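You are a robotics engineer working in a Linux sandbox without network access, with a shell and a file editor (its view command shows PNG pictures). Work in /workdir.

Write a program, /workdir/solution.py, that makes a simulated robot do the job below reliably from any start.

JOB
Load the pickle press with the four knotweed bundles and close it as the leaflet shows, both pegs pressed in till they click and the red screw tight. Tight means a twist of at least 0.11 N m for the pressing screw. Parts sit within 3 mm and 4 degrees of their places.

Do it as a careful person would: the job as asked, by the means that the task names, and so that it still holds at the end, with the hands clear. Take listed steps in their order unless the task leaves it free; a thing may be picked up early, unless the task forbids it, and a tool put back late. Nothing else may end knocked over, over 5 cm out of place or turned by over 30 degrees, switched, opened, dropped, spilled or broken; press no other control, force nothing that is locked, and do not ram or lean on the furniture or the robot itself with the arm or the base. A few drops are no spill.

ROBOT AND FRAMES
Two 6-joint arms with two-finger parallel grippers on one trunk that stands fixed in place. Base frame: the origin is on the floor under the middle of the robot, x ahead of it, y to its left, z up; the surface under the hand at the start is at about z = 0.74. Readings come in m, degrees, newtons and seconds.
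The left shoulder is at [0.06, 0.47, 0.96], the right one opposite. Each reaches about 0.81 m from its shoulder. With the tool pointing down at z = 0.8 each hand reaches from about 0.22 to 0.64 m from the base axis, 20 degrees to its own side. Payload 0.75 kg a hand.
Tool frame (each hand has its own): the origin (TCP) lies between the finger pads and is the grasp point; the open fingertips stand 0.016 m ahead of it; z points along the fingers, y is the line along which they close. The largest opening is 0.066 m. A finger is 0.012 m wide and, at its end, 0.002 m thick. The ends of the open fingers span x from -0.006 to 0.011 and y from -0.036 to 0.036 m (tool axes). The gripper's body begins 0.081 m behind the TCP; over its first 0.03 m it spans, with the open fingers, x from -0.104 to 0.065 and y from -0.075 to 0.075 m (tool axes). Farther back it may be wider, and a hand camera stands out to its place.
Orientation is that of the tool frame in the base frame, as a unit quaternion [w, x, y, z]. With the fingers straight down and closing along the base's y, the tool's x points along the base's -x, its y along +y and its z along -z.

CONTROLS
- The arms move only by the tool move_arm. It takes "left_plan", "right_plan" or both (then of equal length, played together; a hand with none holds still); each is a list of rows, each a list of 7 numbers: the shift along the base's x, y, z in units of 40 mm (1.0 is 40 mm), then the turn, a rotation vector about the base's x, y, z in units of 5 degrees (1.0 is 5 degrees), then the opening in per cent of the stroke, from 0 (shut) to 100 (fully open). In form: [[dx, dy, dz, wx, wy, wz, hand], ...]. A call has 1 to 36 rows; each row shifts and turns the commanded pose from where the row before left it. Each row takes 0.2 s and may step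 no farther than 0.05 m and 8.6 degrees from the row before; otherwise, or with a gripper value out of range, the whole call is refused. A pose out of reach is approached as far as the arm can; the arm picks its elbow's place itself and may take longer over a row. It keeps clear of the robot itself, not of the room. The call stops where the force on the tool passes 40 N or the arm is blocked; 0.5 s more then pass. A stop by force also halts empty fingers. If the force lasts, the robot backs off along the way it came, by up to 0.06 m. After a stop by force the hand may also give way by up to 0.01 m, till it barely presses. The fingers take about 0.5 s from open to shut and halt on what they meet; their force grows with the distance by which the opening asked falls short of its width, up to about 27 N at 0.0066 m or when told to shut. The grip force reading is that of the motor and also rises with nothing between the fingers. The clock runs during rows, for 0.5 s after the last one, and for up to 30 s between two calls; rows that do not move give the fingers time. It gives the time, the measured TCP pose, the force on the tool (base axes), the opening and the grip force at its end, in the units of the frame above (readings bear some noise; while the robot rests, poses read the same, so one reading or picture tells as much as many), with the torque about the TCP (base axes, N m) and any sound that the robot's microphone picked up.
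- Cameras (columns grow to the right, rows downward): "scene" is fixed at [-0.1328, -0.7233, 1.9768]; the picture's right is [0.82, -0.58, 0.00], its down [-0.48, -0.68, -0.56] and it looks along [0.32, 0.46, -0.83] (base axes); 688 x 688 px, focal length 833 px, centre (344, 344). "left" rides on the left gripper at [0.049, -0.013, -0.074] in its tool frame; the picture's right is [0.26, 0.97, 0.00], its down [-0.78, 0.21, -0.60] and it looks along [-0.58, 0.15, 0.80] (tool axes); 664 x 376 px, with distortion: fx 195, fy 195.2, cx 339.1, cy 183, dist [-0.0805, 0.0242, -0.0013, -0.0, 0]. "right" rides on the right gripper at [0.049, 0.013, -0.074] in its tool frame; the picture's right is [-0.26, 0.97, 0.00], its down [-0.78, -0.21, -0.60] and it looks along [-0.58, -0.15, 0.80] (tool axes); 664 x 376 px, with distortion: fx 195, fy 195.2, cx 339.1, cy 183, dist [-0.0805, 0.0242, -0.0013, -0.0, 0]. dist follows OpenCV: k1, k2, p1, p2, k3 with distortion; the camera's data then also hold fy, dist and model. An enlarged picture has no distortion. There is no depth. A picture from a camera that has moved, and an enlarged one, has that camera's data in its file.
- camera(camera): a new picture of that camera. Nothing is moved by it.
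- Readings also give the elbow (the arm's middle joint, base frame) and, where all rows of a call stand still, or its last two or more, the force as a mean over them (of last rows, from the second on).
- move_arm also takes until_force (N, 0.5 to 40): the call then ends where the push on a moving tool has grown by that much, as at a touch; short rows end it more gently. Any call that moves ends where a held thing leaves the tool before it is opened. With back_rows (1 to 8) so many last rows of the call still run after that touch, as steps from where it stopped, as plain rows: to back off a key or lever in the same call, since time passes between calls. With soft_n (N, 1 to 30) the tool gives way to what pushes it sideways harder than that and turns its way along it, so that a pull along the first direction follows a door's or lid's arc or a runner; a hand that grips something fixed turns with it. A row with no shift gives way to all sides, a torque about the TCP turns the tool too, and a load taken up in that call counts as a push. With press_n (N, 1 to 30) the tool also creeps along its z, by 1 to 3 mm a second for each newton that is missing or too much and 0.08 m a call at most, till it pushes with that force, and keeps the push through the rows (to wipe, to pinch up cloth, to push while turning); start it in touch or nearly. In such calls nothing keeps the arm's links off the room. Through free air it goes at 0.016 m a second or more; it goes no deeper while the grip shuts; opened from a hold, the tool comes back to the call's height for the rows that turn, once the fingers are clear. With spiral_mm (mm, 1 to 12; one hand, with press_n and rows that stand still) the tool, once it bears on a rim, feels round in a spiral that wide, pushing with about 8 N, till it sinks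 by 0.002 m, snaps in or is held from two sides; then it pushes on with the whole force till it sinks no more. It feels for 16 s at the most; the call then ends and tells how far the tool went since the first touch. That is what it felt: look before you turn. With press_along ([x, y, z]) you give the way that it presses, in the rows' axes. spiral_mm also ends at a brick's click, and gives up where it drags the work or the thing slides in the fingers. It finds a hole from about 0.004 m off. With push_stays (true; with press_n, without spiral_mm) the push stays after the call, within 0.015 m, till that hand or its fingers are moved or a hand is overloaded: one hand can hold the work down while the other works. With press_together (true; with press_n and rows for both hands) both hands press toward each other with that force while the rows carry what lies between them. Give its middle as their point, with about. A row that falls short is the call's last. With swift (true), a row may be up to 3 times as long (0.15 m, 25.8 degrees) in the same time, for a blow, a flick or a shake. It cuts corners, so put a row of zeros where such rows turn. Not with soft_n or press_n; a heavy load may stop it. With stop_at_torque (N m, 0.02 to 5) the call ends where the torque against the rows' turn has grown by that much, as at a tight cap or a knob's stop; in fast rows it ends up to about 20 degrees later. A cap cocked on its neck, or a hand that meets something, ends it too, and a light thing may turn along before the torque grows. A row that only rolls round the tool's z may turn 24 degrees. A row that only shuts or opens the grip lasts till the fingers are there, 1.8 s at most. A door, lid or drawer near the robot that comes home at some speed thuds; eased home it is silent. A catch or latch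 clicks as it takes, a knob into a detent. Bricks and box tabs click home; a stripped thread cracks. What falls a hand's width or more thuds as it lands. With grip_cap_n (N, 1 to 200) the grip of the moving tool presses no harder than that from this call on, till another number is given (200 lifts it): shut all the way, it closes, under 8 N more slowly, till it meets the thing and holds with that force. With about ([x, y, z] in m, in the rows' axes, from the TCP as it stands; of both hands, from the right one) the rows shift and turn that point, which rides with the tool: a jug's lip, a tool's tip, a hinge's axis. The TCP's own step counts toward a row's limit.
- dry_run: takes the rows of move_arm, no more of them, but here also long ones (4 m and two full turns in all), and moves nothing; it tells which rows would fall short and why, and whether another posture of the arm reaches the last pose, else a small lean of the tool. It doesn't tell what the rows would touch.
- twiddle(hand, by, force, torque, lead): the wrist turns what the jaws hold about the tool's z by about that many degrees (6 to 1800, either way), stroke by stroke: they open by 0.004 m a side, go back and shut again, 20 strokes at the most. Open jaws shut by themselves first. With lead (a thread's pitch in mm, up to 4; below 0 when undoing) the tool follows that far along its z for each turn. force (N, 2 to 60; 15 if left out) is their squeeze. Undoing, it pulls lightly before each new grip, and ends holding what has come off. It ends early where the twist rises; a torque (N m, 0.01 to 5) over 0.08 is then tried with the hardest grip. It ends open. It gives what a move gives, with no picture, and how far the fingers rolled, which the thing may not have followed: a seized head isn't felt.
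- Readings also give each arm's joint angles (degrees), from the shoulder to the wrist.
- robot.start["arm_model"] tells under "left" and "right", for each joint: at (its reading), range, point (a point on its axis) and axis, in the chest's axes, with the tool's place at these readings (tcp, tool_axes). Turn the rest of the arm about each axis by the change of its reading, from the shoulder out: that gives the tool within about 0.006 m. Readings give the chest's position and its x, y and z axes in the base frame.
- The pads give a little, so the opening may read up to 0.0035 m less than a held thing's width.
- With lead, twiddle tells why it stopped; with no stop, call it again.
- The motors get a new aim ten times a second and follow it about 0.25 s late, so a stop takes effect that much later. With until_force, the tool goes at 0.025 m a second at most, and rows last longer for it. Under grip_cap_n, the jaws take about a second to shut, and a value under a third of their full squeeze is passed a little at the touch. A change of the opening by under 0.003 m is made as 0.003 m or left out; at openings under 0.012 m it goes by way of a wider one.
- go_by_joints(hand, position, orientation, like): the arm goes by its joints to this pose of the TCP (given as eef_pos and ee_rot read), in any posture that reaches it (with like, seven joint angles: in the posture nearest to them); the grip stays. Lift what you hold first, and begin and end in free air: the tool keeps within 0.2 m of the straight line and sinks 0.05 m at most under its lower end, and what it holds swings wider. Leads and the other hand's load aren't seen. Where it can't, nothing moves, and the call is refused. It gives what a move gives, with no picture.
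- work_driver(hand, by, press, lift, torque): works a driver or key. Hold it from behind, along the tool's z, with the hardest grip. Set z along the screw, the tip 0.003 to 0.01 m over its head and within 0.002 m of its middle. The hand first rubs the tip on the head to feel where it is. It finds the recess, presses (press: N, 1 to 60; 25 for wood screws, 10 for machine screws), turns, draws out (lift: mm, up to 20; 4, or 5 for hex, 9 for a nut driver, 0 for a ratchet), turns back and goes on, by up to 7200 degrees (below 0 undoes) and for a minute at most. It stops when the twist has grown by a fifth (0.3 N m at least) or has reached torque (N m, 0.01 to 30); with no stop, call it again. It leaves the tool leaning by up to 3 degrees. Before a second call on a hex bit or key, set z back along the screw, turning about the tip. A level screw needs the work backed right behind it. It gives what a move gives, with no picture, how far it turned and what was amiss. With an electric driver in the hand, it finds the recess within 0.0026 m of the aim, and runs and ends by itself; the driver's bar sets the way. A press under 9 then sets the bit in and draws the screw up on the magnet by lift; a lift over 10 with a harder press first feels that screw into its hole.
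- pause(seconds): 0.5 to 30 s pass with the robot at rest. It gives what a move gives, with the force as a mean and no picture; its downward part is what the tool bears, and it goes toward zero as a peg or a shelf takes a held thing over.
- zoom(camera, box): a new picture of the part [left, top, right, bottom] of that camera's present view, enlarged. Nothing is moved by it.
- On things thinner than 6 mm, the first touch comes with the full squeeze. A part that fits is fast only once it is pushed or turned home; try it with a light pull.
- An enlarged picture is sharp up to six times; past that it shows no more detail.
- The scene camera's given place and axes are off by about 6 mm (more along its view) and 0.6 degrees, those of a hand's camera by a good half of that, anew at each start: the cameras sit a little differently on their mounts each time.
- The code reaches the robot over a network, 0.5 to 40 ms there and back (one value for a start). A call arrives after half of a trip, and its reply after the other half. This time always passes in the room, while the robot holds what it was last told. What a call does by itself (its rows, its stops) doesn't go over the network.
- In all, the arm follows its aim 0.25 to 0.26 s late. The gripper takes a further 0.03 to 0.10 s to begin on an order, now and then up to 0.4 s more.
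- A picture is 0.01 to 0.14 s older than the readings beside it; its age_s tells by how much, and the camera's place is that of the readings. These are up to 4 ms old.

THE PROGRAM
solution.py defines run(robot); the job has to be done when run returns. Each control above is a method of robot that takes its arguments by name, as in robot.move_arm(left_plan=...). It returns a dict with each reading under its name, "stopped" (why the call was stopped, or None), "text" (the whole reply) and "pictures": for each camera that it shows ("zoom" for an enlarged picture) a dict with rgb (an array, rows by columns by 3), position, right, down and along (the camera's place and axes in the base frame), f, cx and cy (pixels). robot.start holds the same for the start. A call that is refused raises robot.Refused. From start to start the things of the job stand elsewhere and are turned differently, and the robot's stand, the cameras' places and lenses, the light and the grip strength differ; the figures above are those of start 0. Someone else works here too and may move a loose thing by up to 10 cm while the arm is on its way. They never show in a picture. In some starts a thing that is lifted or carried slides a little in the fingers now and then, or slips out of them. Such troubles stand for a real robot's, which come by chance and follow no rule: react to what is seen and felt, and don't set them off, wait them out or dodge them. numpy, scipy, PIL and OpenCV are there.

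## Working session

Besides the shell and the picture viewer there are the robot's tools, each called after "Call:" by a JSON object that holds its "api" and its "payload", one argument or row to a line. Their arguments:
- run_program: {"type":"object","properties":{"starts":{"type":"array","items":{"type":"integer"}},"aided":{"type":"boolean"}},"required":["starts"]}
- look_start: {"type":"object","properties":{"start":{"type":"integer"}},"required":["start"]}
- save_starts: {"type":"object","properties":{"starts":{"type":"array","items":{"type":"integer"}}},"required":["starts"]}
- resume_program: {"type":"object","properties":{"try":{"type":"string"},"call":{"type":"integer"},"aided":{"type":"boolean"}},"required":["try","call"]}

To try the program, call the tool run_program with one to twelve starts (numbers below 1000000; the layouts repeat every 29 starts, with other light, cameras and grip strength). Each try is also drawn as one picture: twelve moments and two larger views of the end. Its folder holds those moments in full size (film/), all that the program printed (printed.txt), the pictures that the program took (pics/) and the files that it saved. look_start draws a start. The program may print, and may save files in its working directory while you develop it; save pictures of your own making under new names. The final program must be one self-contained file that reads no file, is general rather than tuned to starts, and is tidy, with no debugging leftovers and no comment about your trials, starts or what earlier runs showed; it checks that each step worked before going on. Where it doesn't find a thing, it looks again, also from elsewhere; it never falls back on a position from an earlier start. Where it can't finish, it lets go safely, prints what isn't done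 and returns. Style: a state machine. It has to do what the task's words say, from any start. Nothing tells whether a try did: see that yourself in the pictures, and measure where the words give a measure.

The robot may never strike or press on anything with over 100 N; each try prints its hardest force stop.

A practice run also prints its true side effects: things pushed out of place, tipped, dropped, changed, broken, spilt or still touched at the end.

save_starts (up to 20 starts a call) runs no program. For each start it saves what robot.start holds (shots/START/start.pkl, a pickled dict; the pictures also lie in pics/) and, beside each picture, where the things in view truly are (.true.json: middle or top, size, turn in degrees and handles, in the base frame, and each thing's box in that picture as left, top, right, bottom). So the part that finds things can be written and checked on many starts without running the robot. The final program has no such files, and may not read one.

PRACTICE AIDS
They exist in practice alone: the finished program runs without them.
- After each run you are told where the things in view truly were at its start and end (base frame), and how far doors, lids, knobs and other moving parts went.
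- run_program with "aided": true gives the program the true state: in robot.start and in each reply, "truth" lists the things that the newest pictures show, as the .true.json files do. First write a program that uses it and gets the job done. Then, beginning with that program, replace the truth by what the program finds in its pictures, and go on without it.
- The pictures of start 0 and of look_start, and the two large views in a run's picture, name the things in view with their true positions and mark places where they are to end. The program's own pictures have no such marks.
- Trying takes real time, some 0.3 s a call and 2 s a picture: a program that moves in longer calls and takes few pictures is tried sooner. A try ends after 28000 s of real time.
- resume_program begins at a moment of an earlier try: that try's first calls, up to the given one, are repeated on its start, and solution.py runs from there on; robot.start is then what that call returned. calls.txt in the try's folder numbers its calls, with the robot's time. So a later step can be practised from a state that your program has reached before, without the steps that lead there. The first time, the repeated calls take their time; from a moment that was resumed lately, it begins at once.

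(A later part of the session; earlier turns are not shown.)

View /workdir/runs/083_start156/film.png

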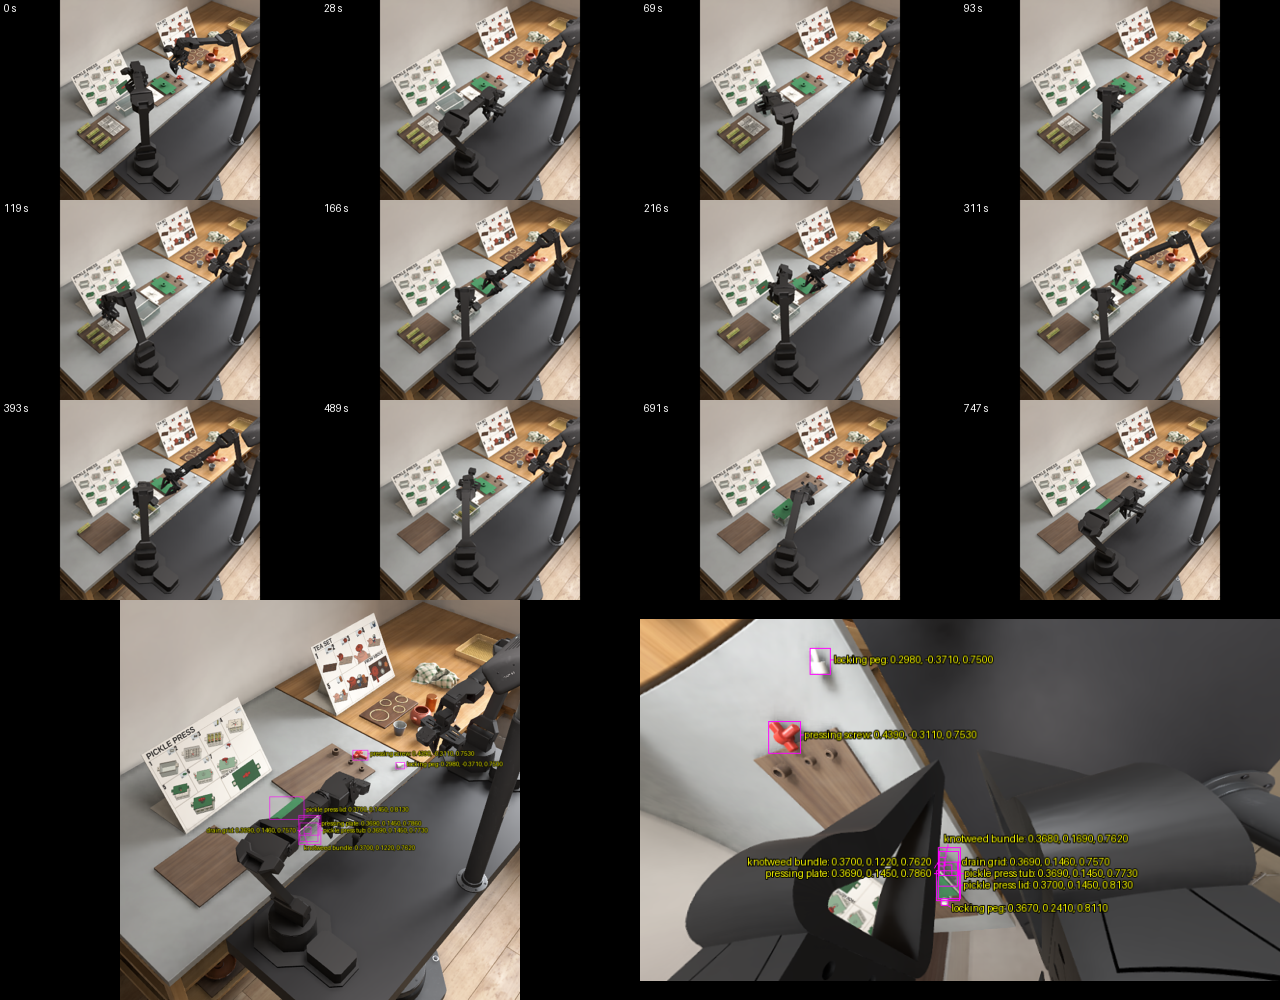

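```bash
cd /workdir; grep -n "no hand can look\|no hand can get at" src/*.py; wc -l src/*.py; cat src/g_planner.py
```

```text
src/h_skills.py:157:            raise Setback(f"no hand can look at the {sights[0][0].name}")
src/h_skills.py:405:            raise Setback(f"no hand can get at the {thing.name}")
   143 src/a_geometry.py
   202 src/b_shapes.py
   267 src/c_vision.py
   220 src/d_arm.py
   241 src/e_map.py
   340 src/f_eyes.py
   348 src/g_planner.py
   443 src/h_skills.py
   662 src/i_job.py
  2866 total


# ---------------------------------------------------------------- grasps and ways

DOWN = spin(Y, 180)


class Grasp:
    """A way to hold a shape: the tool's pose in the shape's frame, the width held and the opening to come with.

    The fingers pinch at spot (mm), back mm from their tips. They start out pointing down on the resting shape
    and closing along y; yaw turns them, roll tips them sideways and lean swings them about their closing line.
    snap is the roll that is added as the shape turns its faces to the closing fingers, askew the yaw that is undone.
    aside is how far off the shape's middle the fingers come down, so that one of them may wedge itself into a gap.
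    freed is the opening with which to let go, if less than that to come with.
    cost tells how ill the grasp suits fitting the thing into the press.
    """

    def __init__(self, spot, back, width, opening, yaw=0, lean=0, roll=0, snap=0, freed=np.inf, askew=0, cost=0.0,
                 aside=0, rest=np.eye(4)):
        def tool(turned_by, rolled_by):
            return (pose(rest[:3, :3].T) @ shift(*spot) @ spin(UP, turned_by) @ DOWN @ spin(X, rolled_by)
                    @ spin(Y, lean) @ shift(-2.6, 0, back - 16))

        self.tool = tool(yaw + askew, roll) @ shift(y=aside)
        self.snap = self.tool @ inverse(tool(yaw, roll + snap))
        self.width, self.opening, self.freed = width * MM, opening * MM, min(freed, opening) * MM
        self.askew, self.wedge, self.cost = abs(askew), 0.4 * abs(aside) * MM, cost

    def narrowed(self):
        """This grasp for tight places: less wide open and less deep."""
        other = copy(self)
        other.tool, other.opening = backed(self.tool, 1.5), min(self.opening, self.width + 4.5 * MM)
        other.freed = min(self.freed, other.opening)
        return other


def flat_grasps(spot, back, width, opening, yaws):
    return [Grasp(spot, back, width, opening, yaw, lean) for yaw in yaws for lean in range(-45, 46, 9)]


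def knob_grasps(height, width):
    """On a round knob. With the fingers closing lengthwise the camera sees both ends of the tub."""
    return [Grasp((0, 0, height), 6, width, width + 18, yaw, lean, cost=1.5 * np.cos(np.radians(yaw)) ** 2)
            for yaw in range(0, 360, 30) for lean in range(-45, 46, 9)]


def bundle_grasps(back, play, surcharge=0):
    """Across the middle, tipped sideways onto the flats; or upright, in the middle or off it."""
    grasps = []
    for yaw in (90, -90):
        for lean in range(-48, 49, 8):
            cost = surcharge + (lean / 14) ** 2
            grasps += [Grasp((0, 0, 0), back, 27.3, 27.3 + play, yaw, lean, 23 * side, 6 * side, 31.5, cost=cost + 1)
                       for side in (-1, 1)]
            grasps += [Grasp((0, y, 0), max(back + 1, 3), 29, 29 + 1.5 * play, yaw, lean, freed=34,
                             cost=cost + abs(y) / 30) for y in (-30, 0, 30)]
    return grasps


def wedging_grasps():
    """On a bundle that lies hard by another, clear of the grid's tab."""
    return [Grasp((0, y, 0), 3, 29, 37, yaw, lean, freed=34, aside=3.7 * side, cost=8 + (lean / 14) ** 2)
            for y in (-30, 30) for yaw in (90, -90) for lean in range(-24, 25, 8) for side in (-1, 1)]


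def lying_grasps(spot, back, width, opening, yaw, leans=range(-48, 49, 8), rolls=(0,), askews=(0,), fitting=False):
    """On a lying peg or screw, both ways round. One for fitting leans over the head and has the camera on the stem."""
    return [Grasp(spot, back, width, opening, yaw + flip, lean * way, roll, askew=askew, rest=PEG.rest,
                  cost=((lean - 38) / 20) ** 2 if fitting and way == 1 and lean >= 16 else np.inf)
            for flip, way in ((0, 1), (180, -1)) for lean in leans for roll in rolls for askew in askews]


def far_grasps(spots, back, width, opening, yaws, askews=(0,), rolls=(0,)):
    """For things that are out of the other grasps' reach: leaning far over, and maybe not square to the thing."""
    return [Grasp(spot, back, width, opening, yaw, lean, roll, askew=askew)
            for spot in spots for yaw in yaws for askew in askews for roll in rolls for lean in FAR_LEANS]


def fingertip_grasps(shape, leans, rest):
    """The shut fingertips on top of a shape."""
    top = (shape.points @ rest[2, :3]).max() / MM
    return [Grasp((0, 0, top), 0, 0, 0, yaw, lean, rest=rest) for yaw in range(0, 360, 30) for lean in leans]


FAR_LEANS, ASKEWS = range(-54, 55, 9), range(-45, 46, 15)
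GRASPS = {
    TUB: [grasp for y in (-52, 52) for grasp in flat_grasps((0, y, 58), 12, 4, 26, (0, 180))],
    GRID: flat_grasps((0, 0, 19), 8, 12, 32, (90, -90)),
    PLATE: knob_grasps(14.5, 28),
    LID: knob_grasps(19.5, 38),
    LIDDED_TUB: knob_grasps(80, 38),
    BUNDLE: bundle_grasps(4, 8),
    PEG: (lying_grasps((0, -1.5, 0), 4, 20, 33, -90, rolls=(-18, 0, 18), fitting=True)
          + lying_grasps((0, 7.9, 0), 4, 30.8, 43, 0)
          + lying_grasps((0, 16, 0), 3.5, 8.9, 19, -90, range(-48, 1, 8))),
    SCREW: (lying_grasps((0, -0.6, 0), 5, 56, 66, -90, fitting=True)
            + lying_grasps((0, 15.3, 0), 5, 48.6, 62, 0)
            + lying_grasps((0, 24, 0), 5, 14.4, 27, -90, range(-48, 17, 8))
            + lying_grasps((21.5, -0.6, 0), 5, 15.8, 29, 0, range(0, 49, 8))
            + lying_grasps((-21.5, -0.6, 0), 5, 15.8, 29, 180, range(0, 49, 8))),
}
BAY_GRASPS = bundle_grasps(0, 4.5) + bundle_grasps(0, 2.5, 3) + wedging_grasps()
RESCUE_GRASPS = {
    TUB: [grasp for x in (-82, 82) for y in (-32, 32) for grasp in flat_grasps((x, y, 58), 12, 4, 26, (90, -90))],
    GRID: flat_grasps((0, 0, 19), 8, 40, 56, (0, 180)),
    PLATE: far_grasps([(0, 0, 14.5)], 6, 28, 46, range(0, 360, 30)),
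    LID: far_grasps([(0, 0, 19.5)], 6, 38, 56, range(0, 360, 30)),
    BUNDLE: (far_grasps([(0, y, 0) for y in (-28, 0, 28)], 5, 29, 62, (90, -90), (-40, -20, 0, 20, 40))
             + far_grasps([(0, y, 0) for y in (-28, 0, 28)], 3, 27.3, 37, (90, -90), rolls=(-33, 33))),
    PEG: (lying_grasps((0, 0, 0), 4, 20, 40, -90, FAR_LEANS, askews=ASKEWS)
          + lying_grasps((0, 7.9, 0), 4, 30.8, 48, 0, FAR_LEANS, askews=ASKEWS[1:-1])),
    SCREW: (lying_grasps((0, 26, 0), 5, 14.4, 34, -90, FAR_LEANS[:7], askews=ASKEWS)
            + lying_grasps((0, -0.6, 0), 5, 56, 66, -90, FAR_LEANS, askews=(-10, 0, 10))
            + lying_grasps((21.5, -0.6, 0), 5, 15.8, 36, 0, FAR_LEANS[6:], askews=ASKEWS[1:-1])
            + lying_grasps((-21.5, -0.6, 0), 5, 15.8, 36, 180, FAR_LEANS[6:], askews=ASKEWS[1:-1])),
}
HAND_POINTS = np.vstack([lattice(piece, 22 * MM) for piece in HAND_BODY])
BODY_MARGIN = 5 * MM
OVERLAP = 1.5 * MM  # by how much the fingers may seem to cut into a thing, since its boxes are a little too big


@lru_cache(maxsize=256)
def finger_points(opening):
    pieces = [piece.reshape(2, 2, 2, 3).swapaxes(0, 2) for piece in fingers(opening, (0, 24))]
    coarse = [piece.reshape(2, 2, 2, 3) for piece in fingers(opening, (24, 56))] + finger_roots(opening)
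    return np.vstack([lattice(piece, 6 * MM) for piece in pieces] + [lattice(piece, 12 * MM) for piece in coarse])


def stalk_distance(at, points):
    """Distance from points to a bundle."""
    x, y, z = abs(apply(inverse(at), points)).T
    return np.max([np.maximum(0.866 * x + 0.5 * z, z) - 13.7 * MM, np.hypot(x, z) - 15 * MM, y - 45 * MM], axis=0)


class Room:
    """What the hands have to keep clear of: the table and some shapes at their poses."""

    def __init__(self, obstacles):
        self.obstacles = obstacles

    def distance(self, points):
        """The least distance of each set of points (the last but one axis) from anything."""
        nearest = points[..., 2] - TABLE
        for shape, at in self.obstacles:
            close = norm(points - at[:3, 3]) < shape.radius + 0.04
            if close.any():
                found = (stalk_distance(at, points[close]) if shape is BUNDLE
                         else box_distance(at, shape.boxes, points[close]))
                nearest[close] = np.minimum(nearest[close], found)
        return nearest.min(-1)

    def leeway(self, points):
        """The least distance of each set of points from anything but the boards' decks, as seen from above."""
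        corner, cell = np.array([-0.2, -1.0]), 2 * MM
        plan = np.ones((1000, 700), np.uint8)
        for shape, at in self.obstacles:
            for piece in shape.blocks[shape in BOARDS:]:
                cv2.fillConvexPoly(plan, cv2.convexHull(np.int32((apply(at, piece)[:, :2] - corner) / cell)), 0)
        x, y = np.moveaxis(np.int32((points[..., :2] - corner) / cell), -1, 0)
        return cell * cv2.distanceTransform(plan, cv2.DIST_L2, 5)[y, x].min(-1)

    def clearance(self, tools, opening, load=np.zeros((0, 3))):
        """The least gap at each of some tool poses; load holds the points of a held thing in the tool frame."""
        points = np.vstack([finger_points(opening), load])
        gaps = np.minimum(self.distance(apply(tools, points)), self.distance(apply(tools, HAND_POINTS)) - BODY_MARGIN)
        for shape, at in self.obstacles:
            close = (gaps < 15 * MM) & (norm(tools[:, :3, 3] - at[:3, 3]) < shape.radius + 0.08)
            if shape in (TUB, GRID) and close.any():
                brims = (apply(at, shape.brims) - tools[close, None, :3, 3]) @ tools[close, :3, :3]
                found = finger_distance(brims, opening)
                if shape is TUB:
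                    bulk = hand_shape(opening).boxes[:len(HAND_BODY) + 2]
                    found = np.minimum(found, box_distance(np.eye(4), bulk, brims) - 0.7 * BODY_MARGIN)
                gaps[close] = np.minimum(gaps[close], found.min(1))
        return gaps


def strain(hand, tools, lift=30, stretch=0):
    """How awkward some tool poses and the ways to them are for an arm; infinite where it cannot do them.

    stretch is how many degrees nearer than usual the joints may come to their stops.
    """
    postures = hand.arm.postures(hand.as_read(np.stack([tools, backed(tools, 45), raised(tools, lift)])))
    slack = hand.arm.slack(postures).min(0)
    swing = np.nan_to_num(np.ptp(postures, axis=0).max(-1), nan=99)
    bend = np.nan_to_num(postures[..., 2].min(0))
    cost = (3 * np.exp(-np.maximum(slack, -stretch) / 8) + 8 * np.exp(-bend / 18)
            + (angle_between(tools[..., :3, 2], -UP) / 45) ** 2)
    return np.where((slack > -stretch) & (swing < 45), cost, np.inf)


def crowding(gaps, overlap=OVERLAP):
    return np.where(gaps > -overlap, 2 * np.exp(-np.maximum(gaps, -2 * MM) / (2.5 * MM)), np.inf)


def pick_cost(room, tool, grasp):
    """How crowded the open fingers would be; infinite if they would close on something else too."""
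    gaps = room.clearance(np.array([backed(tool, mm) for mm in (0, 10, 25)]), grasp.opening)
    closing = range(int(grasp.width / MM) + 3, int((grasp.opening - 2 * max(gaps[0], 0)) / MM) - 1, 3)
    if gaps.min() + grasp.wedge > -OVERLAP and any(
            room.clearance(tool[None], mm * MM)[0] + grasp.wedge < -OVERLAP for mm in closing):
        return np.inf
    return crowding(gaps.min(), OVERLAP + grasp.wedge)


def place_cost(room, tool, grasp):
    held = room.clearance(np.array([raised(tool, mm) for mm in (0, 15, 35)]), grasp.width)
    freed = room.clearance(np.array([backed(tool, mm) for mm in (0, 12, 30)]), grasp.freed)
    return 2.5 * crowding(min(held.min(), freed.min()))


class Goals:
    """Poses at one of which a thing is to be put, coming down from lift (mm) above, with a surcharge for each.

    tipping is the surcharge for fingers that close along the vertical instead of the level.
    pushed says that the arm will be aimed past the goal, which the robot does not allow close to its own body.
    """

    def __init__(self, poses, lift=32, surcharges=0, tipping=0, pushed=False):
        self.poses, self.lift, self.surcharges, self.tipping, self.pushed = poses, lift, surcharges, tipping, pushed


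class Plan:
    """One hand takes a thing with a grasp and puts it at one of some goals, given by its index."""

    def __init__(self, hand, grasp, choice, cost):
        self.hand, self.grasp, self.choice, self.cost = hand, grasp, choice, cost


def cheapest(bounds, extra, limit=400):
    """The index with the least sum of a cheap bound and a dear extra cost, and that sum."""
    best, least = None, np.inf
    for flat in np.argsort(bounds, axis=None)[:limit]:
        index = np.unravel_index(flat, bounds.shape)
        if not bounds[index] < least - 0.1:
            break
        cost = bounds[index] + extra(*index)
        if cost < least:
            best, least = index, cost
    return best, least


class Planner:
    """Weighs the ways to move a shape about a room. Tables of costs have a row per hand and a column per grasp."""

    def __init__(self, room, hands, grasps, stretch=0):
        self.room, self.hands, self.grasps, self.stretch = room, hands, grasps, stretch
        self.tools = np.array([grasp.tool for grasp in grasps])
        self.misfits = np.array([grasp.cost for grasp in grasps])

    def strains(self, poses, lift=30):
        return np.array([strain(hand, poses[..., None, :, :] @ self.tools, lift, self.stretch) for hand in self.hands])

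    def pick_cost(self, at, g):
        return pick_cost(self.room, at @ self.tools[g], self.grasps[g])

    def place_cost(self, at, g):
        return place_cost(self.room, at @ self.tools[g], self.grasps[g])

    def takes(self, thing):
        """The costs of taking a thing from where it lies; grasps like those that missed it cost more."""
        costs = self.strains(thing.pose)
        for g in np.flatnonzero(np.isfinite(costs).any(0)):
            costs[:, g] += self.pick_cost(thing.pose, g)
        for hand, missed in thing.misses:
            apart = np.array([gap(missed, thing.pose @ tool) for tool in self.tools]) / [20 * MM, 25]
            costs[self.hands.index(hand)] += 3 * np.exp(-norm(apart) ** 2) + 0.5 * (apart[:, 0] < 2)
        return costs

    def handiest(self, thing):
        """The plan that just gets at a thing most easily."""
        costs = self.takes(thing) + [grasp.askew / 12 + min(grasp.cost, 3) / 2 for grasp in self.grasps]
        h, g = np.unravel_index(costs.argmin(), costs.shape)
        return Plan(self.hands[h], self.grasps[g], None, costs[h, g])

    def puts(self, goals):
        """The least costs of putting it at one of the goals, and which goal that is."""
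        tipped = abs(goals.poses[:, 2, :3] @ self.tools[:, :3, 1].T)
        bounds = (self.strains(goals.poses, goals.lift) + self.misfits + np.reshape(goals.surcharges, (-1, 1))
                  + goals.tipping * np.maximum(tipped - 0.15, 0))
        if goals.pushed:
            points = apply(goals.poses[:, None] @ self.tools, HAND_POINTS)
            bounds += 5 * np.clip(1 - Room([(ROBOT_BODY, np.eye(4))]).distance(points) / (32 * MM), 0, 1)
        costs = np.full((len(self.hands), len(self.grasps)), np.inf)
        choices = np.zeros(costs.shape, int)
        crowded = lru_cache(maxsize=None)(lambda goal, g: self.place_cost(goals.poses[goal], g))
        for h, g in np.ndindex(costs.shape):
            index, costs[h, g] = cheapest(bounds[h, :, g], lambda goal: crowded(goal, g))
            choices[h, g] = index[0] if index else 0
        return costs, choices

    def direct(self, takes, puts):
        costs = takes + puts[0]
        h, g = np.unravel_index(costs.argmin(), costs.shape)
        return Plan(self.hands[h], self.grasps[g], puts[1][h, g], costs[h, g])

    def relay(self, takes, puts, stages, stranded):
        """The plan to set the shape down at a stage from which it goes on best, or else at the least stranded cost."""
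        strains, legs = self.strains(stages), {}
        bounds = (strains + takes[:, None]).min((0, 2)) + np.minimum((strains + puts[0][:, None]).min((0, 2)), stranded)

        def excess(s):
            legs[s], first = cheapest(strains[:, s] + takes, lambda _, g: self.place_cost(stages[s], g), 12)
            second = cheapest(strains[:, s] + puts[0], lambda _, g: self.pick_cost(stages[s], g), 12)[1]
            return first + min(second, stranded[s]) - bounds[s]

        index, cost = cheapest(bounds, excess, 60)
        if index is None:
            return Plan(None, None, None, np.inf)
        h, g = legs[index[0]]
        return Plan(self.hands[h], self.grasps[g], index[0], cost)


def free_way(room, hand, target):
    """Postures that lead a hand to a target pose clear of everything, as low as that allows."""
    arm, load = hand.arm, hand.load_points()
    start, goal = arm.goal, arm.postures(hand.as_read(target))
    if arm.slack(goal) < -5:
        raise Setback(f"the {arm.side} arm cannot reach there")
    ends = arm.poses(np.array([start, goal]))
    opening = max(arm.width, arm.opening)
    gaps = room.clearance(np.array([hand.true(end) for end in ends]), opening, load)
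    inward = unit((arm.shoulder - ends[:, :3, 3]) * [1, 1, 0])
    detours = product((0, 0.06, -0.06), (0, 0.025, 0.05, 0.09, 0.15), (0, 0.06, 0.14, -0.05))
    narrow = []
    for side, lift, pull in [(0, None, 0), *detours]:
        corners = [start, goal]
        if side and narrow:
            break
        if lift is not None:
            rise = ends[:, 2, 3].max() + lift - ends[:, 2, 3]
            corners[1:1] = arm.postures(moved(ends, rise[:, None] * UP + pull * inward + side * np.cross(UP, inward)))
            if arm.slack(np.array(corners[1:3])).min() < -5:
                continue
        path = np.vstack([np.linspace(a, b, int((abs(b - a) * [3, 3, 2, 1, 1, 0.7]).max() / 7) + 2)
                          for a, b in zip(corners, corners[1:])])
        tools = arm.poses(path)
        needed = (gaps - 2 * MM + 0.25 * norm(tools[:, None, :3, 3] - ends[:, :3, 3])).min(1)
        needed = np.minimum(needed, 30 * MM if hand.load else 20 * MM)
        found = room.clearance(np.array([hand.true(tool) for tool in tools]), opening, load)
        if (found >= needed).all():
            return corners[1:]
        if (found >= np.minimum(needed, np.clip(gaps.min() - 2 * MM, 4 * MM, 10 * MM))).all():
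            narrow.append((np.maximum(needed - found, 0).sum(), corners[1:]))
    if not narrow:
        raise Setback(f"the {arm.side} hand has no free way")
    return min(narrow, key=lambda way: way[0])[1]
```

```bash
cd /workdir; cat src/h_skills.py
```

```text
# ---------------------------------------------------------------- handling things

ELBOW_ROOM = 18 * MM
TABLE_FRONT = -170 * MM


class Worker:
    """Finds, takes, carries and sets down the things on the table."""

    def __init__(self, robot, things):
        self.robot, self.things = robot, things
        self.hands = [Hand(robot, side) for side in ("left", "right")]
        for hand in self.hands:
            hand.arm.partner = self.other(hand).arm
        self.scene = Camera(robot, "scene", camera_pose(robot.start["pictures"]["scene"]))
        self.eyes = Eyes([self.scene, *self.hands], things)
        self.map = self.eyes.map
        self.parked, self.blocked_spots = set(), []
        self.fumbles, self.chance = 0, np.random.default_rng(0)

    def other(self, hand):
        return self.hands[1 - self.hands.index(hand)]

    def whims(self, count):
        """Random costs that grow with every failure, so that a step is not tried in the same way over and over."""
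        return self.chance.uniform(0, 0.15 * self.fumbles, count)

    def station(self):
        """The frame on the table midway between the boards, with its y towards the bundle board."""
        left, right = (next(thing.pose[:3, 3] for thing in self.things if thing.shape is shape) for shape in BOARDS)
        return pose(align(Y, (left - right) * [1, 1, 0]), np.r_[(left + right)[:2] / 2, TABLE])

    def room(self, *ignored):
        """The room for planning with both arms folded away, and without some things."""
        obstacles = [(ROBOT_BODY, np.eye(4))]
        if all(thing.known for thing in self.things if thing.shape in BOARDS):
            obstacles.append((NEXT_TABLE, self.station()))
        for thing in self.things:
            if not isinstance(thing.root, Hand) and thing not in ignored and thing.root not in ignored:
                at = thing.pose if thing.known else thing.last_seen if thing.local is None else None
                obstacles += [] if at is None else [(thing.shape, at)]
        return Room(obstacles)

    def room_for(self, hand):
        """All that is in a hand's way just now."""
        other = self.other(hand)
        return Room(self.room().obstacles + other.obstacles(other.pose) + other.burden(other.pose))

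    def clearances(self, hand, tools, room=None):
        """The least gap that a hand and its load would have at some tool poses; minus infinity out of reach."""
        gaps = np.full(len(tools), -np.inf)
        within = hand.arm.slack(hand.arm.postures(hand.as_read(tools))) > -3
        opening = max(hand.arm.width, hand.arm.opening)
        gaps[within] = (room or self.room_for(hand)).clearance(tools[within], opening, hand.load_points())
        return gaps

    # -- moving

    def check(self, hand, got_through=True):
        """Make sure after a move that it was not stopped and that no hand has lost its load."""
        for holder in self.hands:
            load = holder.load
            if load and holder.arm.width < max(0.9 * holder.grasp.width - 6 * MM, 0.5 * MM):
                self.map.forget(load)
                holder.load, load.last_seen[2, 3] = None, TABLE + load.shape.rest[2, 3]
                raise Setback(f"the {load.name} slipped out of the fingers")
        if not got_through:
            raise Setback(f"the {hand.name} arm was held back: {hand.arm.trouble}")

    def line(self, hand, target):
        self.check(hand, hand.arm.line(hand.as_read(target)))

    def settle(self, hand, start, target, **limits):
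        self.check(hand, hand.arm.settle(hand.as_read(start), hand.as_read(target), **limits))

    def retreat(self, hand):
        """Draw a hand out from among things, upwards or backwards."""
        back, options = -hand.pose[:3, 2], []
        for way in (UP, unit(UP + back), back):
            tools = np.array([moved(hand.pose, mm * MM * way) for mm in range(0, 121, 10)])
            gaps = np.minimum(self.clearances(hand, tools), 14 * MM)
            end = gaps.argmax()
            options.append((gaps[end] + 3 * np.minimum(gaps[:end + 1], MM).sum() - 3 * MM * (end + 1), end, tools[end]))
        _, end, target = max(options, key=lambda option: option[0])
        if end:
            self.line(hand, target)

    def travel(self, hand, target):
        self.parked.discard(hand)
        hand.arm.trim = np.zeros(6)
        try:
            corners = free_way(self.room_for(hand), hand, target)
        except Setback:
            self.retreat(hand)
            corners = free_way(self.room_for(hand), hand, target)
        self.check(hand, hand.arm.follow(corners + corners[-1:] * 2))

    def park(self, hand):
        """Fold an arm back, off the table and out of the scene camera's way."""
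        if hand not in self.parked:
            inward = -np.sign(hand.arm.shoulder[1])
            rest = moved(spin(UP, 80 * inward) @ DOWN, hand.arm.shoulder + [0.03, 0.23 * inward, 0.04])
            self.travel(hand, hand.true(rest))
            self.parked.add(hand)

    # -- looking

    def look(self, hand, thing):
        """See a loose thing from where a hand is. If it is no longer in its place, look round for it."""
        if self.eyes.observe(hand, thing):
            return
        middle = thing.pose[:2, 3]
        self.eyes.let_downs.append((thing.shape, middle))
        self.map.forget(thing)
        self.eyes.search(hand, [thing], np.array([middle - 0.13, middle + 0.13]))
        raise Setback(f"the {thing.name} is not where it was")

    def face(self, hand, thing, near, toll=2.0):
        """Go to a free pose about a working pose from which a hand sees a thing well; toll weighs its distance."""
        across = unit(near[:3, 1] * [1, 1, 0])
        offsets = np.array([up * UP + side * across + ahead * np.cross(UP, across) for up in (0, 0.03, 0.07, 0.12)
                            for side in np.linspace(-0.1, 0.1, 5) for ahead in np.linspace(-0.12, 0.12, 7)])
        tools = np.array([moved(near, offset) for offset in offsets])
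        free = self.clearances(hand, tools) > 6 * MM
        if not free.any():
            raise Setback(f"the {hand.name} hand has nowhere to look from")
        merits = self.eyes.shares(hand, tools[free], thing, thing.pose) - toll * norm(offsets[free])
        if hand.load:
            inland = apply(inverse(self.station()), tools[free, :3, 3])[:, 0] - TABLE_FRONT
            merits -= 4 * np.maximum(0.07 - inland, 0)
        self.travel(hand, tools[free][merits.argmax()])

    def posts(self, hand, point, room, slopes=(30, 42, 54)):
        """Free poses from which an empty hand's camera bears on a point, and how awkward each is."""
        bearing = np.degrees(np.arctan2(*(point - hand.arm.shoulder)[1::-1]))
        options = [(abs(swing) / 300 + abs(slope - 42) / 100 + distance / 500,
                    moved(spin(UP, bearing + swing) @ spin(Y, slope - 75) @ DOWN, point)
                    @ spin(Y, -15) @ shift(z=-distance - 74) @ spin(Y, 15) @ shift(-49, 0, 74))
                   for swing in range(-60, 61, 20) for slope in slopes for distance in (150, 190, 240)]
        costs, tools = (np.array(part) for part in zip(*options))
        hand.arm.opening = Arm.OPEN
        free = self.clearances(hand, tools, room) > 35 * MM
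        return tools[free], costs[free]

    def overlook(self, sights):
        """Bring an empty hand to where it looks down best on some (thing, pose) pairs. Returns that hand."""
        options = []
        for hand in self.hands:
            if not hand.load:
                tools, costs = self.posts(hand, np.r_[sights[0][1][:2, 3], TABLE + 0.04], self.room(), (42, 54, 66, 78))
                shares = np.mean([self.eyes.shares(hand, tools, thing, at) for thing, at in sights], axis=0)
                costs += self.whims(len(costs)) - 2 * tools[:, 2, 3] - 2.5 * shares + 0.2 * (hand in self.parked)
                options += [(cost, hand, tool) for cost, tool in zip(costs, tools)]
        if not options:
            raise Setback(f"no hand can look at the {sights[0][0].name}")
        _, hand, tool = min(options, key=lambda option: option[0])
        self.park(self.other(hand))
        self.travel(hand, tool)
        return hand

    def inspect(self, thing, contents=()):
        """Take a fresh look at a loose thing, from where its contents show too. Returns the hand that looked."""
        hand = self.overlook([(part, part.pose) for part in (thing, *contents)])
        self.map.loosen(thing, spread((3, 3, 1), 3))
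        self.look(hand, thing)
        return hand

    def lookouts(self):
        """The hands and free tool poses from which to look down on the table."""
        found = []
        for hand in self.hands:
            if not hand.load:
                shoulder, hand.arm.opening = hand.arm.shoulder, Arm.OPEN
                tools = np.array([
                    moved(spin(UP, bearing), shoulder) @ shift(reach, 0, rise) @ spin(UP, swing) @ spin(Y, -tilt) @ DOWN
                    for bearing in -np.sign(shoulder[1]) * np.arange(-20, 61, 16) for reach in (250, 330, 410, 490)
                    for rise in (-30, 30) for swing in (-70, -35, 0, 35, 70) for tilt in (0, 20)])
                found.append((hand, tools[self.clearances(hand, tools, self.room()) > 40 * MM]))
        return found

    def likelihoods(self, thing, spots):
        """How likely a missing thing is to lie at each of some spots."""
        if thing.last_seen is not None:
            return 0.03 + np.exp(-(norm(spots[:, :2] - thing.last_seen[:2, 3]) / 0.12) ** 2)
        return np.where((spots[:, 1] > 0) == (thing.shape in (BUNDLE, BUNDLE_BOARD, GRID)), 1, 0.25)

    def find(self):
        """Look for all things whose places are not known: with the scene camera, on and in others, then all round."""
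        def missing():
            return [thing for thing in self.things if thing.local is None]

        if not missing():
            return
        for hand in self.hands:
            if not hand.load:
                self.park(hand)
        leniency = min(0.1 + 0.02 * self.fumbles, 0.25)
        self.eyes.search(self.scene, missing(), WORK_AREA, leniency)
        for thing in missing():
            room, at = self.room(thing), thing.last_seen
            if at is not None and (self.fumbles > 1 or room.leeway(apply(at, thing.shape.skin)) < 5 * MM):
                self.eyes.rummage(self.overlook([(thing, at)]), thing, room, leniency - 0.04)
        if not missing():
            return
        spots = np.array(list(product(np.arange(0.26, 0.85, 0.04), np.arange(-0.62, 0.67, 0.04), [TABLE + 0.015])))
        views = [(hand, tool, chances) for hand, tools in self.lookouts()
                 for tool, chances in zip(tools, self.eyes.chances(hand, tools, spots))]
        reaches = np.min([norm(spots[:, :2] - hand.arm.shoulder[:2]) for hand in self.hands], axis=0)
        unsearched = np.clip((0.8 - reaches) / 0.15, 0.1, 1)
        unsearched *= self.chance.uniform(1 / (1 + self.fumbles), 1, len(spots))
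        for _ in range(min(8, len(views))):
            weights = unsearched * sum(self.likelihoods(thing, spots) for thing in missing())
            hand, tool, chances = views.pop(np.argmax([view[2] @ weights for view in views]))
            self.park(self.other(hand))
            self.travel(hand, tool)
            shown = spots[chances > 0, :2]
            if self.eyes.search(hand, missing(), np.array([shown.min(0) - 0.04, shown.max(0) + 0.04]), leniency):
                return
            unsearched *= 1 - 0.9 * chances
        raise Setback("not found: " + ", ".join(thing.name for thing in missing()))

    # -- taking and letting go

    def take(self, plan, thing, lift=25):
        """Pick a thing up as planned, by some mm, and see how it lies in the fingers."""
        hand, grasp = plan.hand, plan.grasp

        def tool(back):
            return backed(thing.pose @ grasp.tool, back)

        if hand.load:
            self.put_aside(hand)
        self.park(self.other(hand))
        self.retreat(hand)
        hand.arm.grip(grasp.opening)
        thing.misses.append((hand, thing.pose @ grasp.tool))
        self.face(hand, thing, tool(70), 1.5)
        self.look(hand, thing)
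        self.travel(hand, tool(45))
        self.settle(hand, tool(45), tool(28), within=2 * MM, tries=2)
        self.look(hand, thing)
        self.settle(hand, tool(32), tool(18), within=MM, tries=4)
        for back in (8, 0):
            self.line(hand, tool(back))
            if norm(hand.arm.lag()) > 4 * MM:
                self.line(hand, tool(45))
                self.map.loosen(thing, spread((4, 4, 1), (1, 1, 6)))
                raise Setback(f"the fingers met something on the way to the {thing.name}")
        self.eyes.observe(hand, thing)
        seen = inverse(hand.pose) @ thing.pose
        width = hand.arm.grip(0)
        if not -4.5 < (width - grasp.width) / MM < 4 + 0.35 * grasp.askew or width < 0.5 * MM:
            hand.arm.grip(max(grasp.opening, width + 5 * MM))
            self.line(hand, tool(45))
            self.map.loosen(thing, spread((8, 8, 1), (2, 2, 10)))
            raise Setback(f"the fingers did not close on the {thing.name} as they should")
        thing.misses.clear()
        planned = inverse(grasp.tool)
        hand.grasp, self.fumbles = copy(grasp), 0
        self.hold(hand, thing, nudged(planned, twist_to(planned, seen) * [1, 0, 1, 0, 1, 0]) @ grasp.snap)
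        self.map.loosen(thing, spread(0.1 * grasp.askew, (0, 0, 0.3 * grasp.askew)))
        self.line(hand, raised(hand.pose, lift))
        self.see_load(hand, hand)

    def hold(self, hand, thing, local):
        """Note that the fingers have closed on a thing, about at a pose in the tool frame."""
        play = 1.2 + 0.04 / thing.shape.radius
        self.map.enter(thing, hand.pose @ local, spread((1, 0.5, 1), play, hand.pose), beside=hand, carrier=hand)
        hand.load = thing

    def see_load(self, camera, hand):
        """Measure how a hand's load lies in its fingers. Tells whether the camera could make it out."""
        self.map.loosen(hand.load, spread((0.35, 0.1, 0.35), (0.2, 0.4, 0.2), hand.pose))
        return self.eyes.observe(camera, hand.load)

    def lower(self, hand, target, heights, give=3.0):
        """Go down through some heights (mm) over a tool pose till the hand trails by give (mm). Tells its height."""
        for height, most in np.broadcast(heights, give):
            self.line(hand, raised(target, height))
            if -hand.arm.lag()[2] > most * MM:
                break
        return (hand.pose[2, 3] - target[2, 3]) / MM

    def release(self, hand):
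        """Open the fingers. The load stays on the map as a loose thing."""
        self.map.enter(hand.load, hand.load.pose, spread(0, 0), beside=hand.load)
        hand.load = None
        hand.arm.grip(max(hand.grasp.freed, hand.arm.width + 4 * MM))

    def let_go(self, hand):
        tool = hand.pose
        self.release(hand)
        self.line(hand, backed(tool, 45))

    def stages(self, thing, xs=range(-130, 121, 42), ys=range(-480, 481, 48), step=30, ignored=()):
        """Poses in which a thing would lie flat on the table or a board, free of all but some ignored things."""
        shape, station, found = thing.shape, self.station(), []
        foot = apply(shape.rest, grown(shape.skin, 10 * MM))
        foot = foot[foot[:, 2] < 20 * MM]
        for x, y, yaw in product(xs, ys, range(0, shape.period, step)):
            at = shift(x, y) @ spin(UP, yaw)
            heights = self.eyes.support(apply(station @ at, foot))
            if (np.ptp(heights) == 0 and apply(at, foot)[:, 0].min() > TABLE_FRONT
                    and all(norm((station @ at)[:2, 3] - spot) > 0.025 for spot in self.blocked_spots)):
                found.append(moved(station @ at @ shape.rest, UP * (heights[0] - TABLE)))
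        found = np.reshape(found, (-1, 4, 4))
        leeway = self.room(thing, *ignored).leeway(apply(found, shape.skin))
        found = found[leeway >= min(ELBOW_ROOM, leeway.max(initial=0) - 4 * MM)]
        return np.vstack([found, found @ spin(UP, 180)]) if shape.period == 180 else found

    def set_down(self, hand, goal):
        """Lay the load down at a free place."""
        thing = hand.load

        def tool(height):
            return raised(goal @ inverse(thing.local), height)

        self.park(self.other(hand))
        self.travel(hand, tool(32))
        self.see_load(hand, hand)
        self.settle(hand, tool(32), tool(18), within=2 * MM, tries=2)
        soonest = (5 if self.see_load(hand, hand) else 20) + len(self.blocked_spots)
        if self.lower(hand, tool(0), (8, 4, 0, -3, -6, -9, -12), (5, 5, 3, 3, 3, 3, 3)) > soonest:
            self.blocked_spots.append(goal[:2, 3])
            self.line(hand, tool(32))
            raise Setback(f"the {thing.name} met something on the way down")
        self.map.loosen(thing, spread((0, 0, 2), 0))
        self.map.touch(thing, goal[2, 3])
        self.line(hand, hand.pose)
        self.let_go(hand)
        thing.local = pose(goal[:3, :3], np.r_[thing.pose[:2, 3], goal[2, 3]])
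        self.map.loosen(thing, spread((3, 3, 0.5), (1, 1, 4)))

    def onward(self, hand, goals):
        """The plan for putting a load, as it now lies in the fingers, at one of some goals."""
        hand.grasp.tool = inverse(hand.load.local)
        planner = Planner(self.room(), [hand], [hand.grasp])
        planner.misfits[:] = 0
        return planner.direct(0, planner.puts(goals))

    def put_aside(self, hand):
        """Set a load down near the middle of the table: flat if that can be done, or else from an upright hand."""
        load, stages = hand.load, self.stages(hand.load)
        upright = pose((DOWN @ load.local)[:3, :3])
        rise = -apply(upright, load.shape.points)[:, 2].min() - load.shape.rest[2, 3]
        anyhow = [moved(spin(UP, yaw_of(stage)) @ upright, stage[:3, 3] + rise * UP) for stage in stages]
        for places in (stages, np.reshape(anyhow, (-1, 4, 4))):
            plan = self.onward(hand, Goals(places, surcharges=8 * norm(places[:, :2, 3] - self.station()[:2, 3])))
            if np.isfinite(plan.cost):
                return self.set_down(hand, places[plan.choice])
        raise Setback(f"there is no place to put the {load.name} down")

    def put_down_here(self, hand):
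        """Lower a load onto whatever is under it."""
        with suppress(Setback):
            self.lower(hand, hand.pose, range(-6, -200, -6), 5)
        if hand.load:
            self.let_go(hand)

    def first_leg(self, thing, goals, toll):
        """How best to take a loose thing towards one of some goals, and where to set it down on the way, if at all.

        Setting it down has to save more than the toll.
        """
        hopeless = len(thing.misses) >= 4 and self.fumbles % 2
        for grasps in () if hopeless else (GRASPS[thing.shape], [grasp.narrowed() for grasp in GRASPS[thing.shape]]):
            planner = Planner(self.room(thing), self.hands, grasps)
            takes, puts = planner.takes(thing), planner.puts(goals)
            plan = planner.direct(takes, puts)
            if plan.cost >= 6.5 and np.isfinite(takes).any() and np.isfinite(puts[0]).any():
                stages = self.stages(thing)
                relay = planner.relay(takes, puts, stages, 30 + 50 * norm(stages[:, :2, 3] - goals.poses[0, :2, 3]))
                if relay.cost + toll < plan.cost:
                    return relay, stages[relay.choice]
            if np.isfinite(plan.cost):
                return plan, None
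        if hopeless or self.fumbles % 2 and np.isinf(takes).all():
            self.rescue(thing)
        else:
            self.inspect(thing)
        raise Setback(f"no hand could bring the {thing.name} to its place")

    def rescue(self, thing):
        """Move a thing that none of its proper grasps can get at to a free place, or else draw it nearer."""
        grasps = RESCUE_GRASPS.get(thing.shape, GRASPS[thing.shape])
        plan = Planner(self.room(thing), self.hands, grasps, stretch=4.5).handiest(thing)
        light = thing.shape not in (TUB, LIDDED_TUB)
        if np.isfinite(plan.cost) and not (light and self.fumbles % 6 == 5):
            self.take(plan, thing)
            self.put_aside(plan.hand)
        elif light:
            hand, tips = self.touch(thing, thing, fingertip_grasps(thing.shape, range(-63, 64, 9), thing.shape.rest))
            pull = 0.045 * unit((hand.arm.shoulder - tips[:3, 3]) * [1, 1, 0])
            self.map.forget(thing)
            thing.last_seen = moved(thing.last_seen, 0.7 * pull)
            self.line(hand, moved(raised(tips, -6), pull))
            self.line(hand, raised(hand.pose, 50))

    def touch(self, thing, landmark, grasps):
        """Set a hand's shut fingertips on a thing, going by a landmark. Returns the hand and its pose at the touch."""
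        plan = Planner(self.room(thing), self.hands, grasps).handiest(thing)
        if np.isinf(plan.cost):
            raise Setback(f"no hand can get at the {thing.name}")
        hand = plan.hand

        def tips(height):
            return raised(thing.pose @ plan.grasp.tool, height)

        self.park(self.other(hand))
        self.face(hand, landmark, tips(50))
        self.look(hand, landmark)
        hand.arm.grip(2 * MM)
        self.travel(hand, tips(26))
        self.look(hand, landmark)
        self.settle(hand, tips(24), tips(10))
        self.lower(hand, tips(0), (2, -1, -4))
        return hand, tips(0)

    def fetch(self, thing, goals):
        """Get a thing into a hand that can put it at one of some goals, by way of the table if need be."""
        for hand in self.hands:
            if hand.load is thing and self.fumbles < 3 and self.see_load(hand, hand):
                plan = self.onward(hand, goals)
                if plan.cost < 12:
                    return plan
            if hand.load:
                self.put_aside(hand)
        for toll in (1, 4, 10):
            plan, stage = self.first_leg(thing, goals, toll)
            self.take(plan, thing)
            if stage is not None:
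                self.set_down(plan.hand, stage)
                continue
            revised = self.onward(plan.hand, goals)
            if np.isfinite(revised.cost):
                return revised
            distance, angle = gap(plan.grasp.tool, revised.grasp.tool)
            if toll > 1 and distance < 4 * MM and angle < 9:
                return plan
            self.put_aside(plan.hand)
        raise Setback(f"the {thing.name} does not come to lie handily")
```

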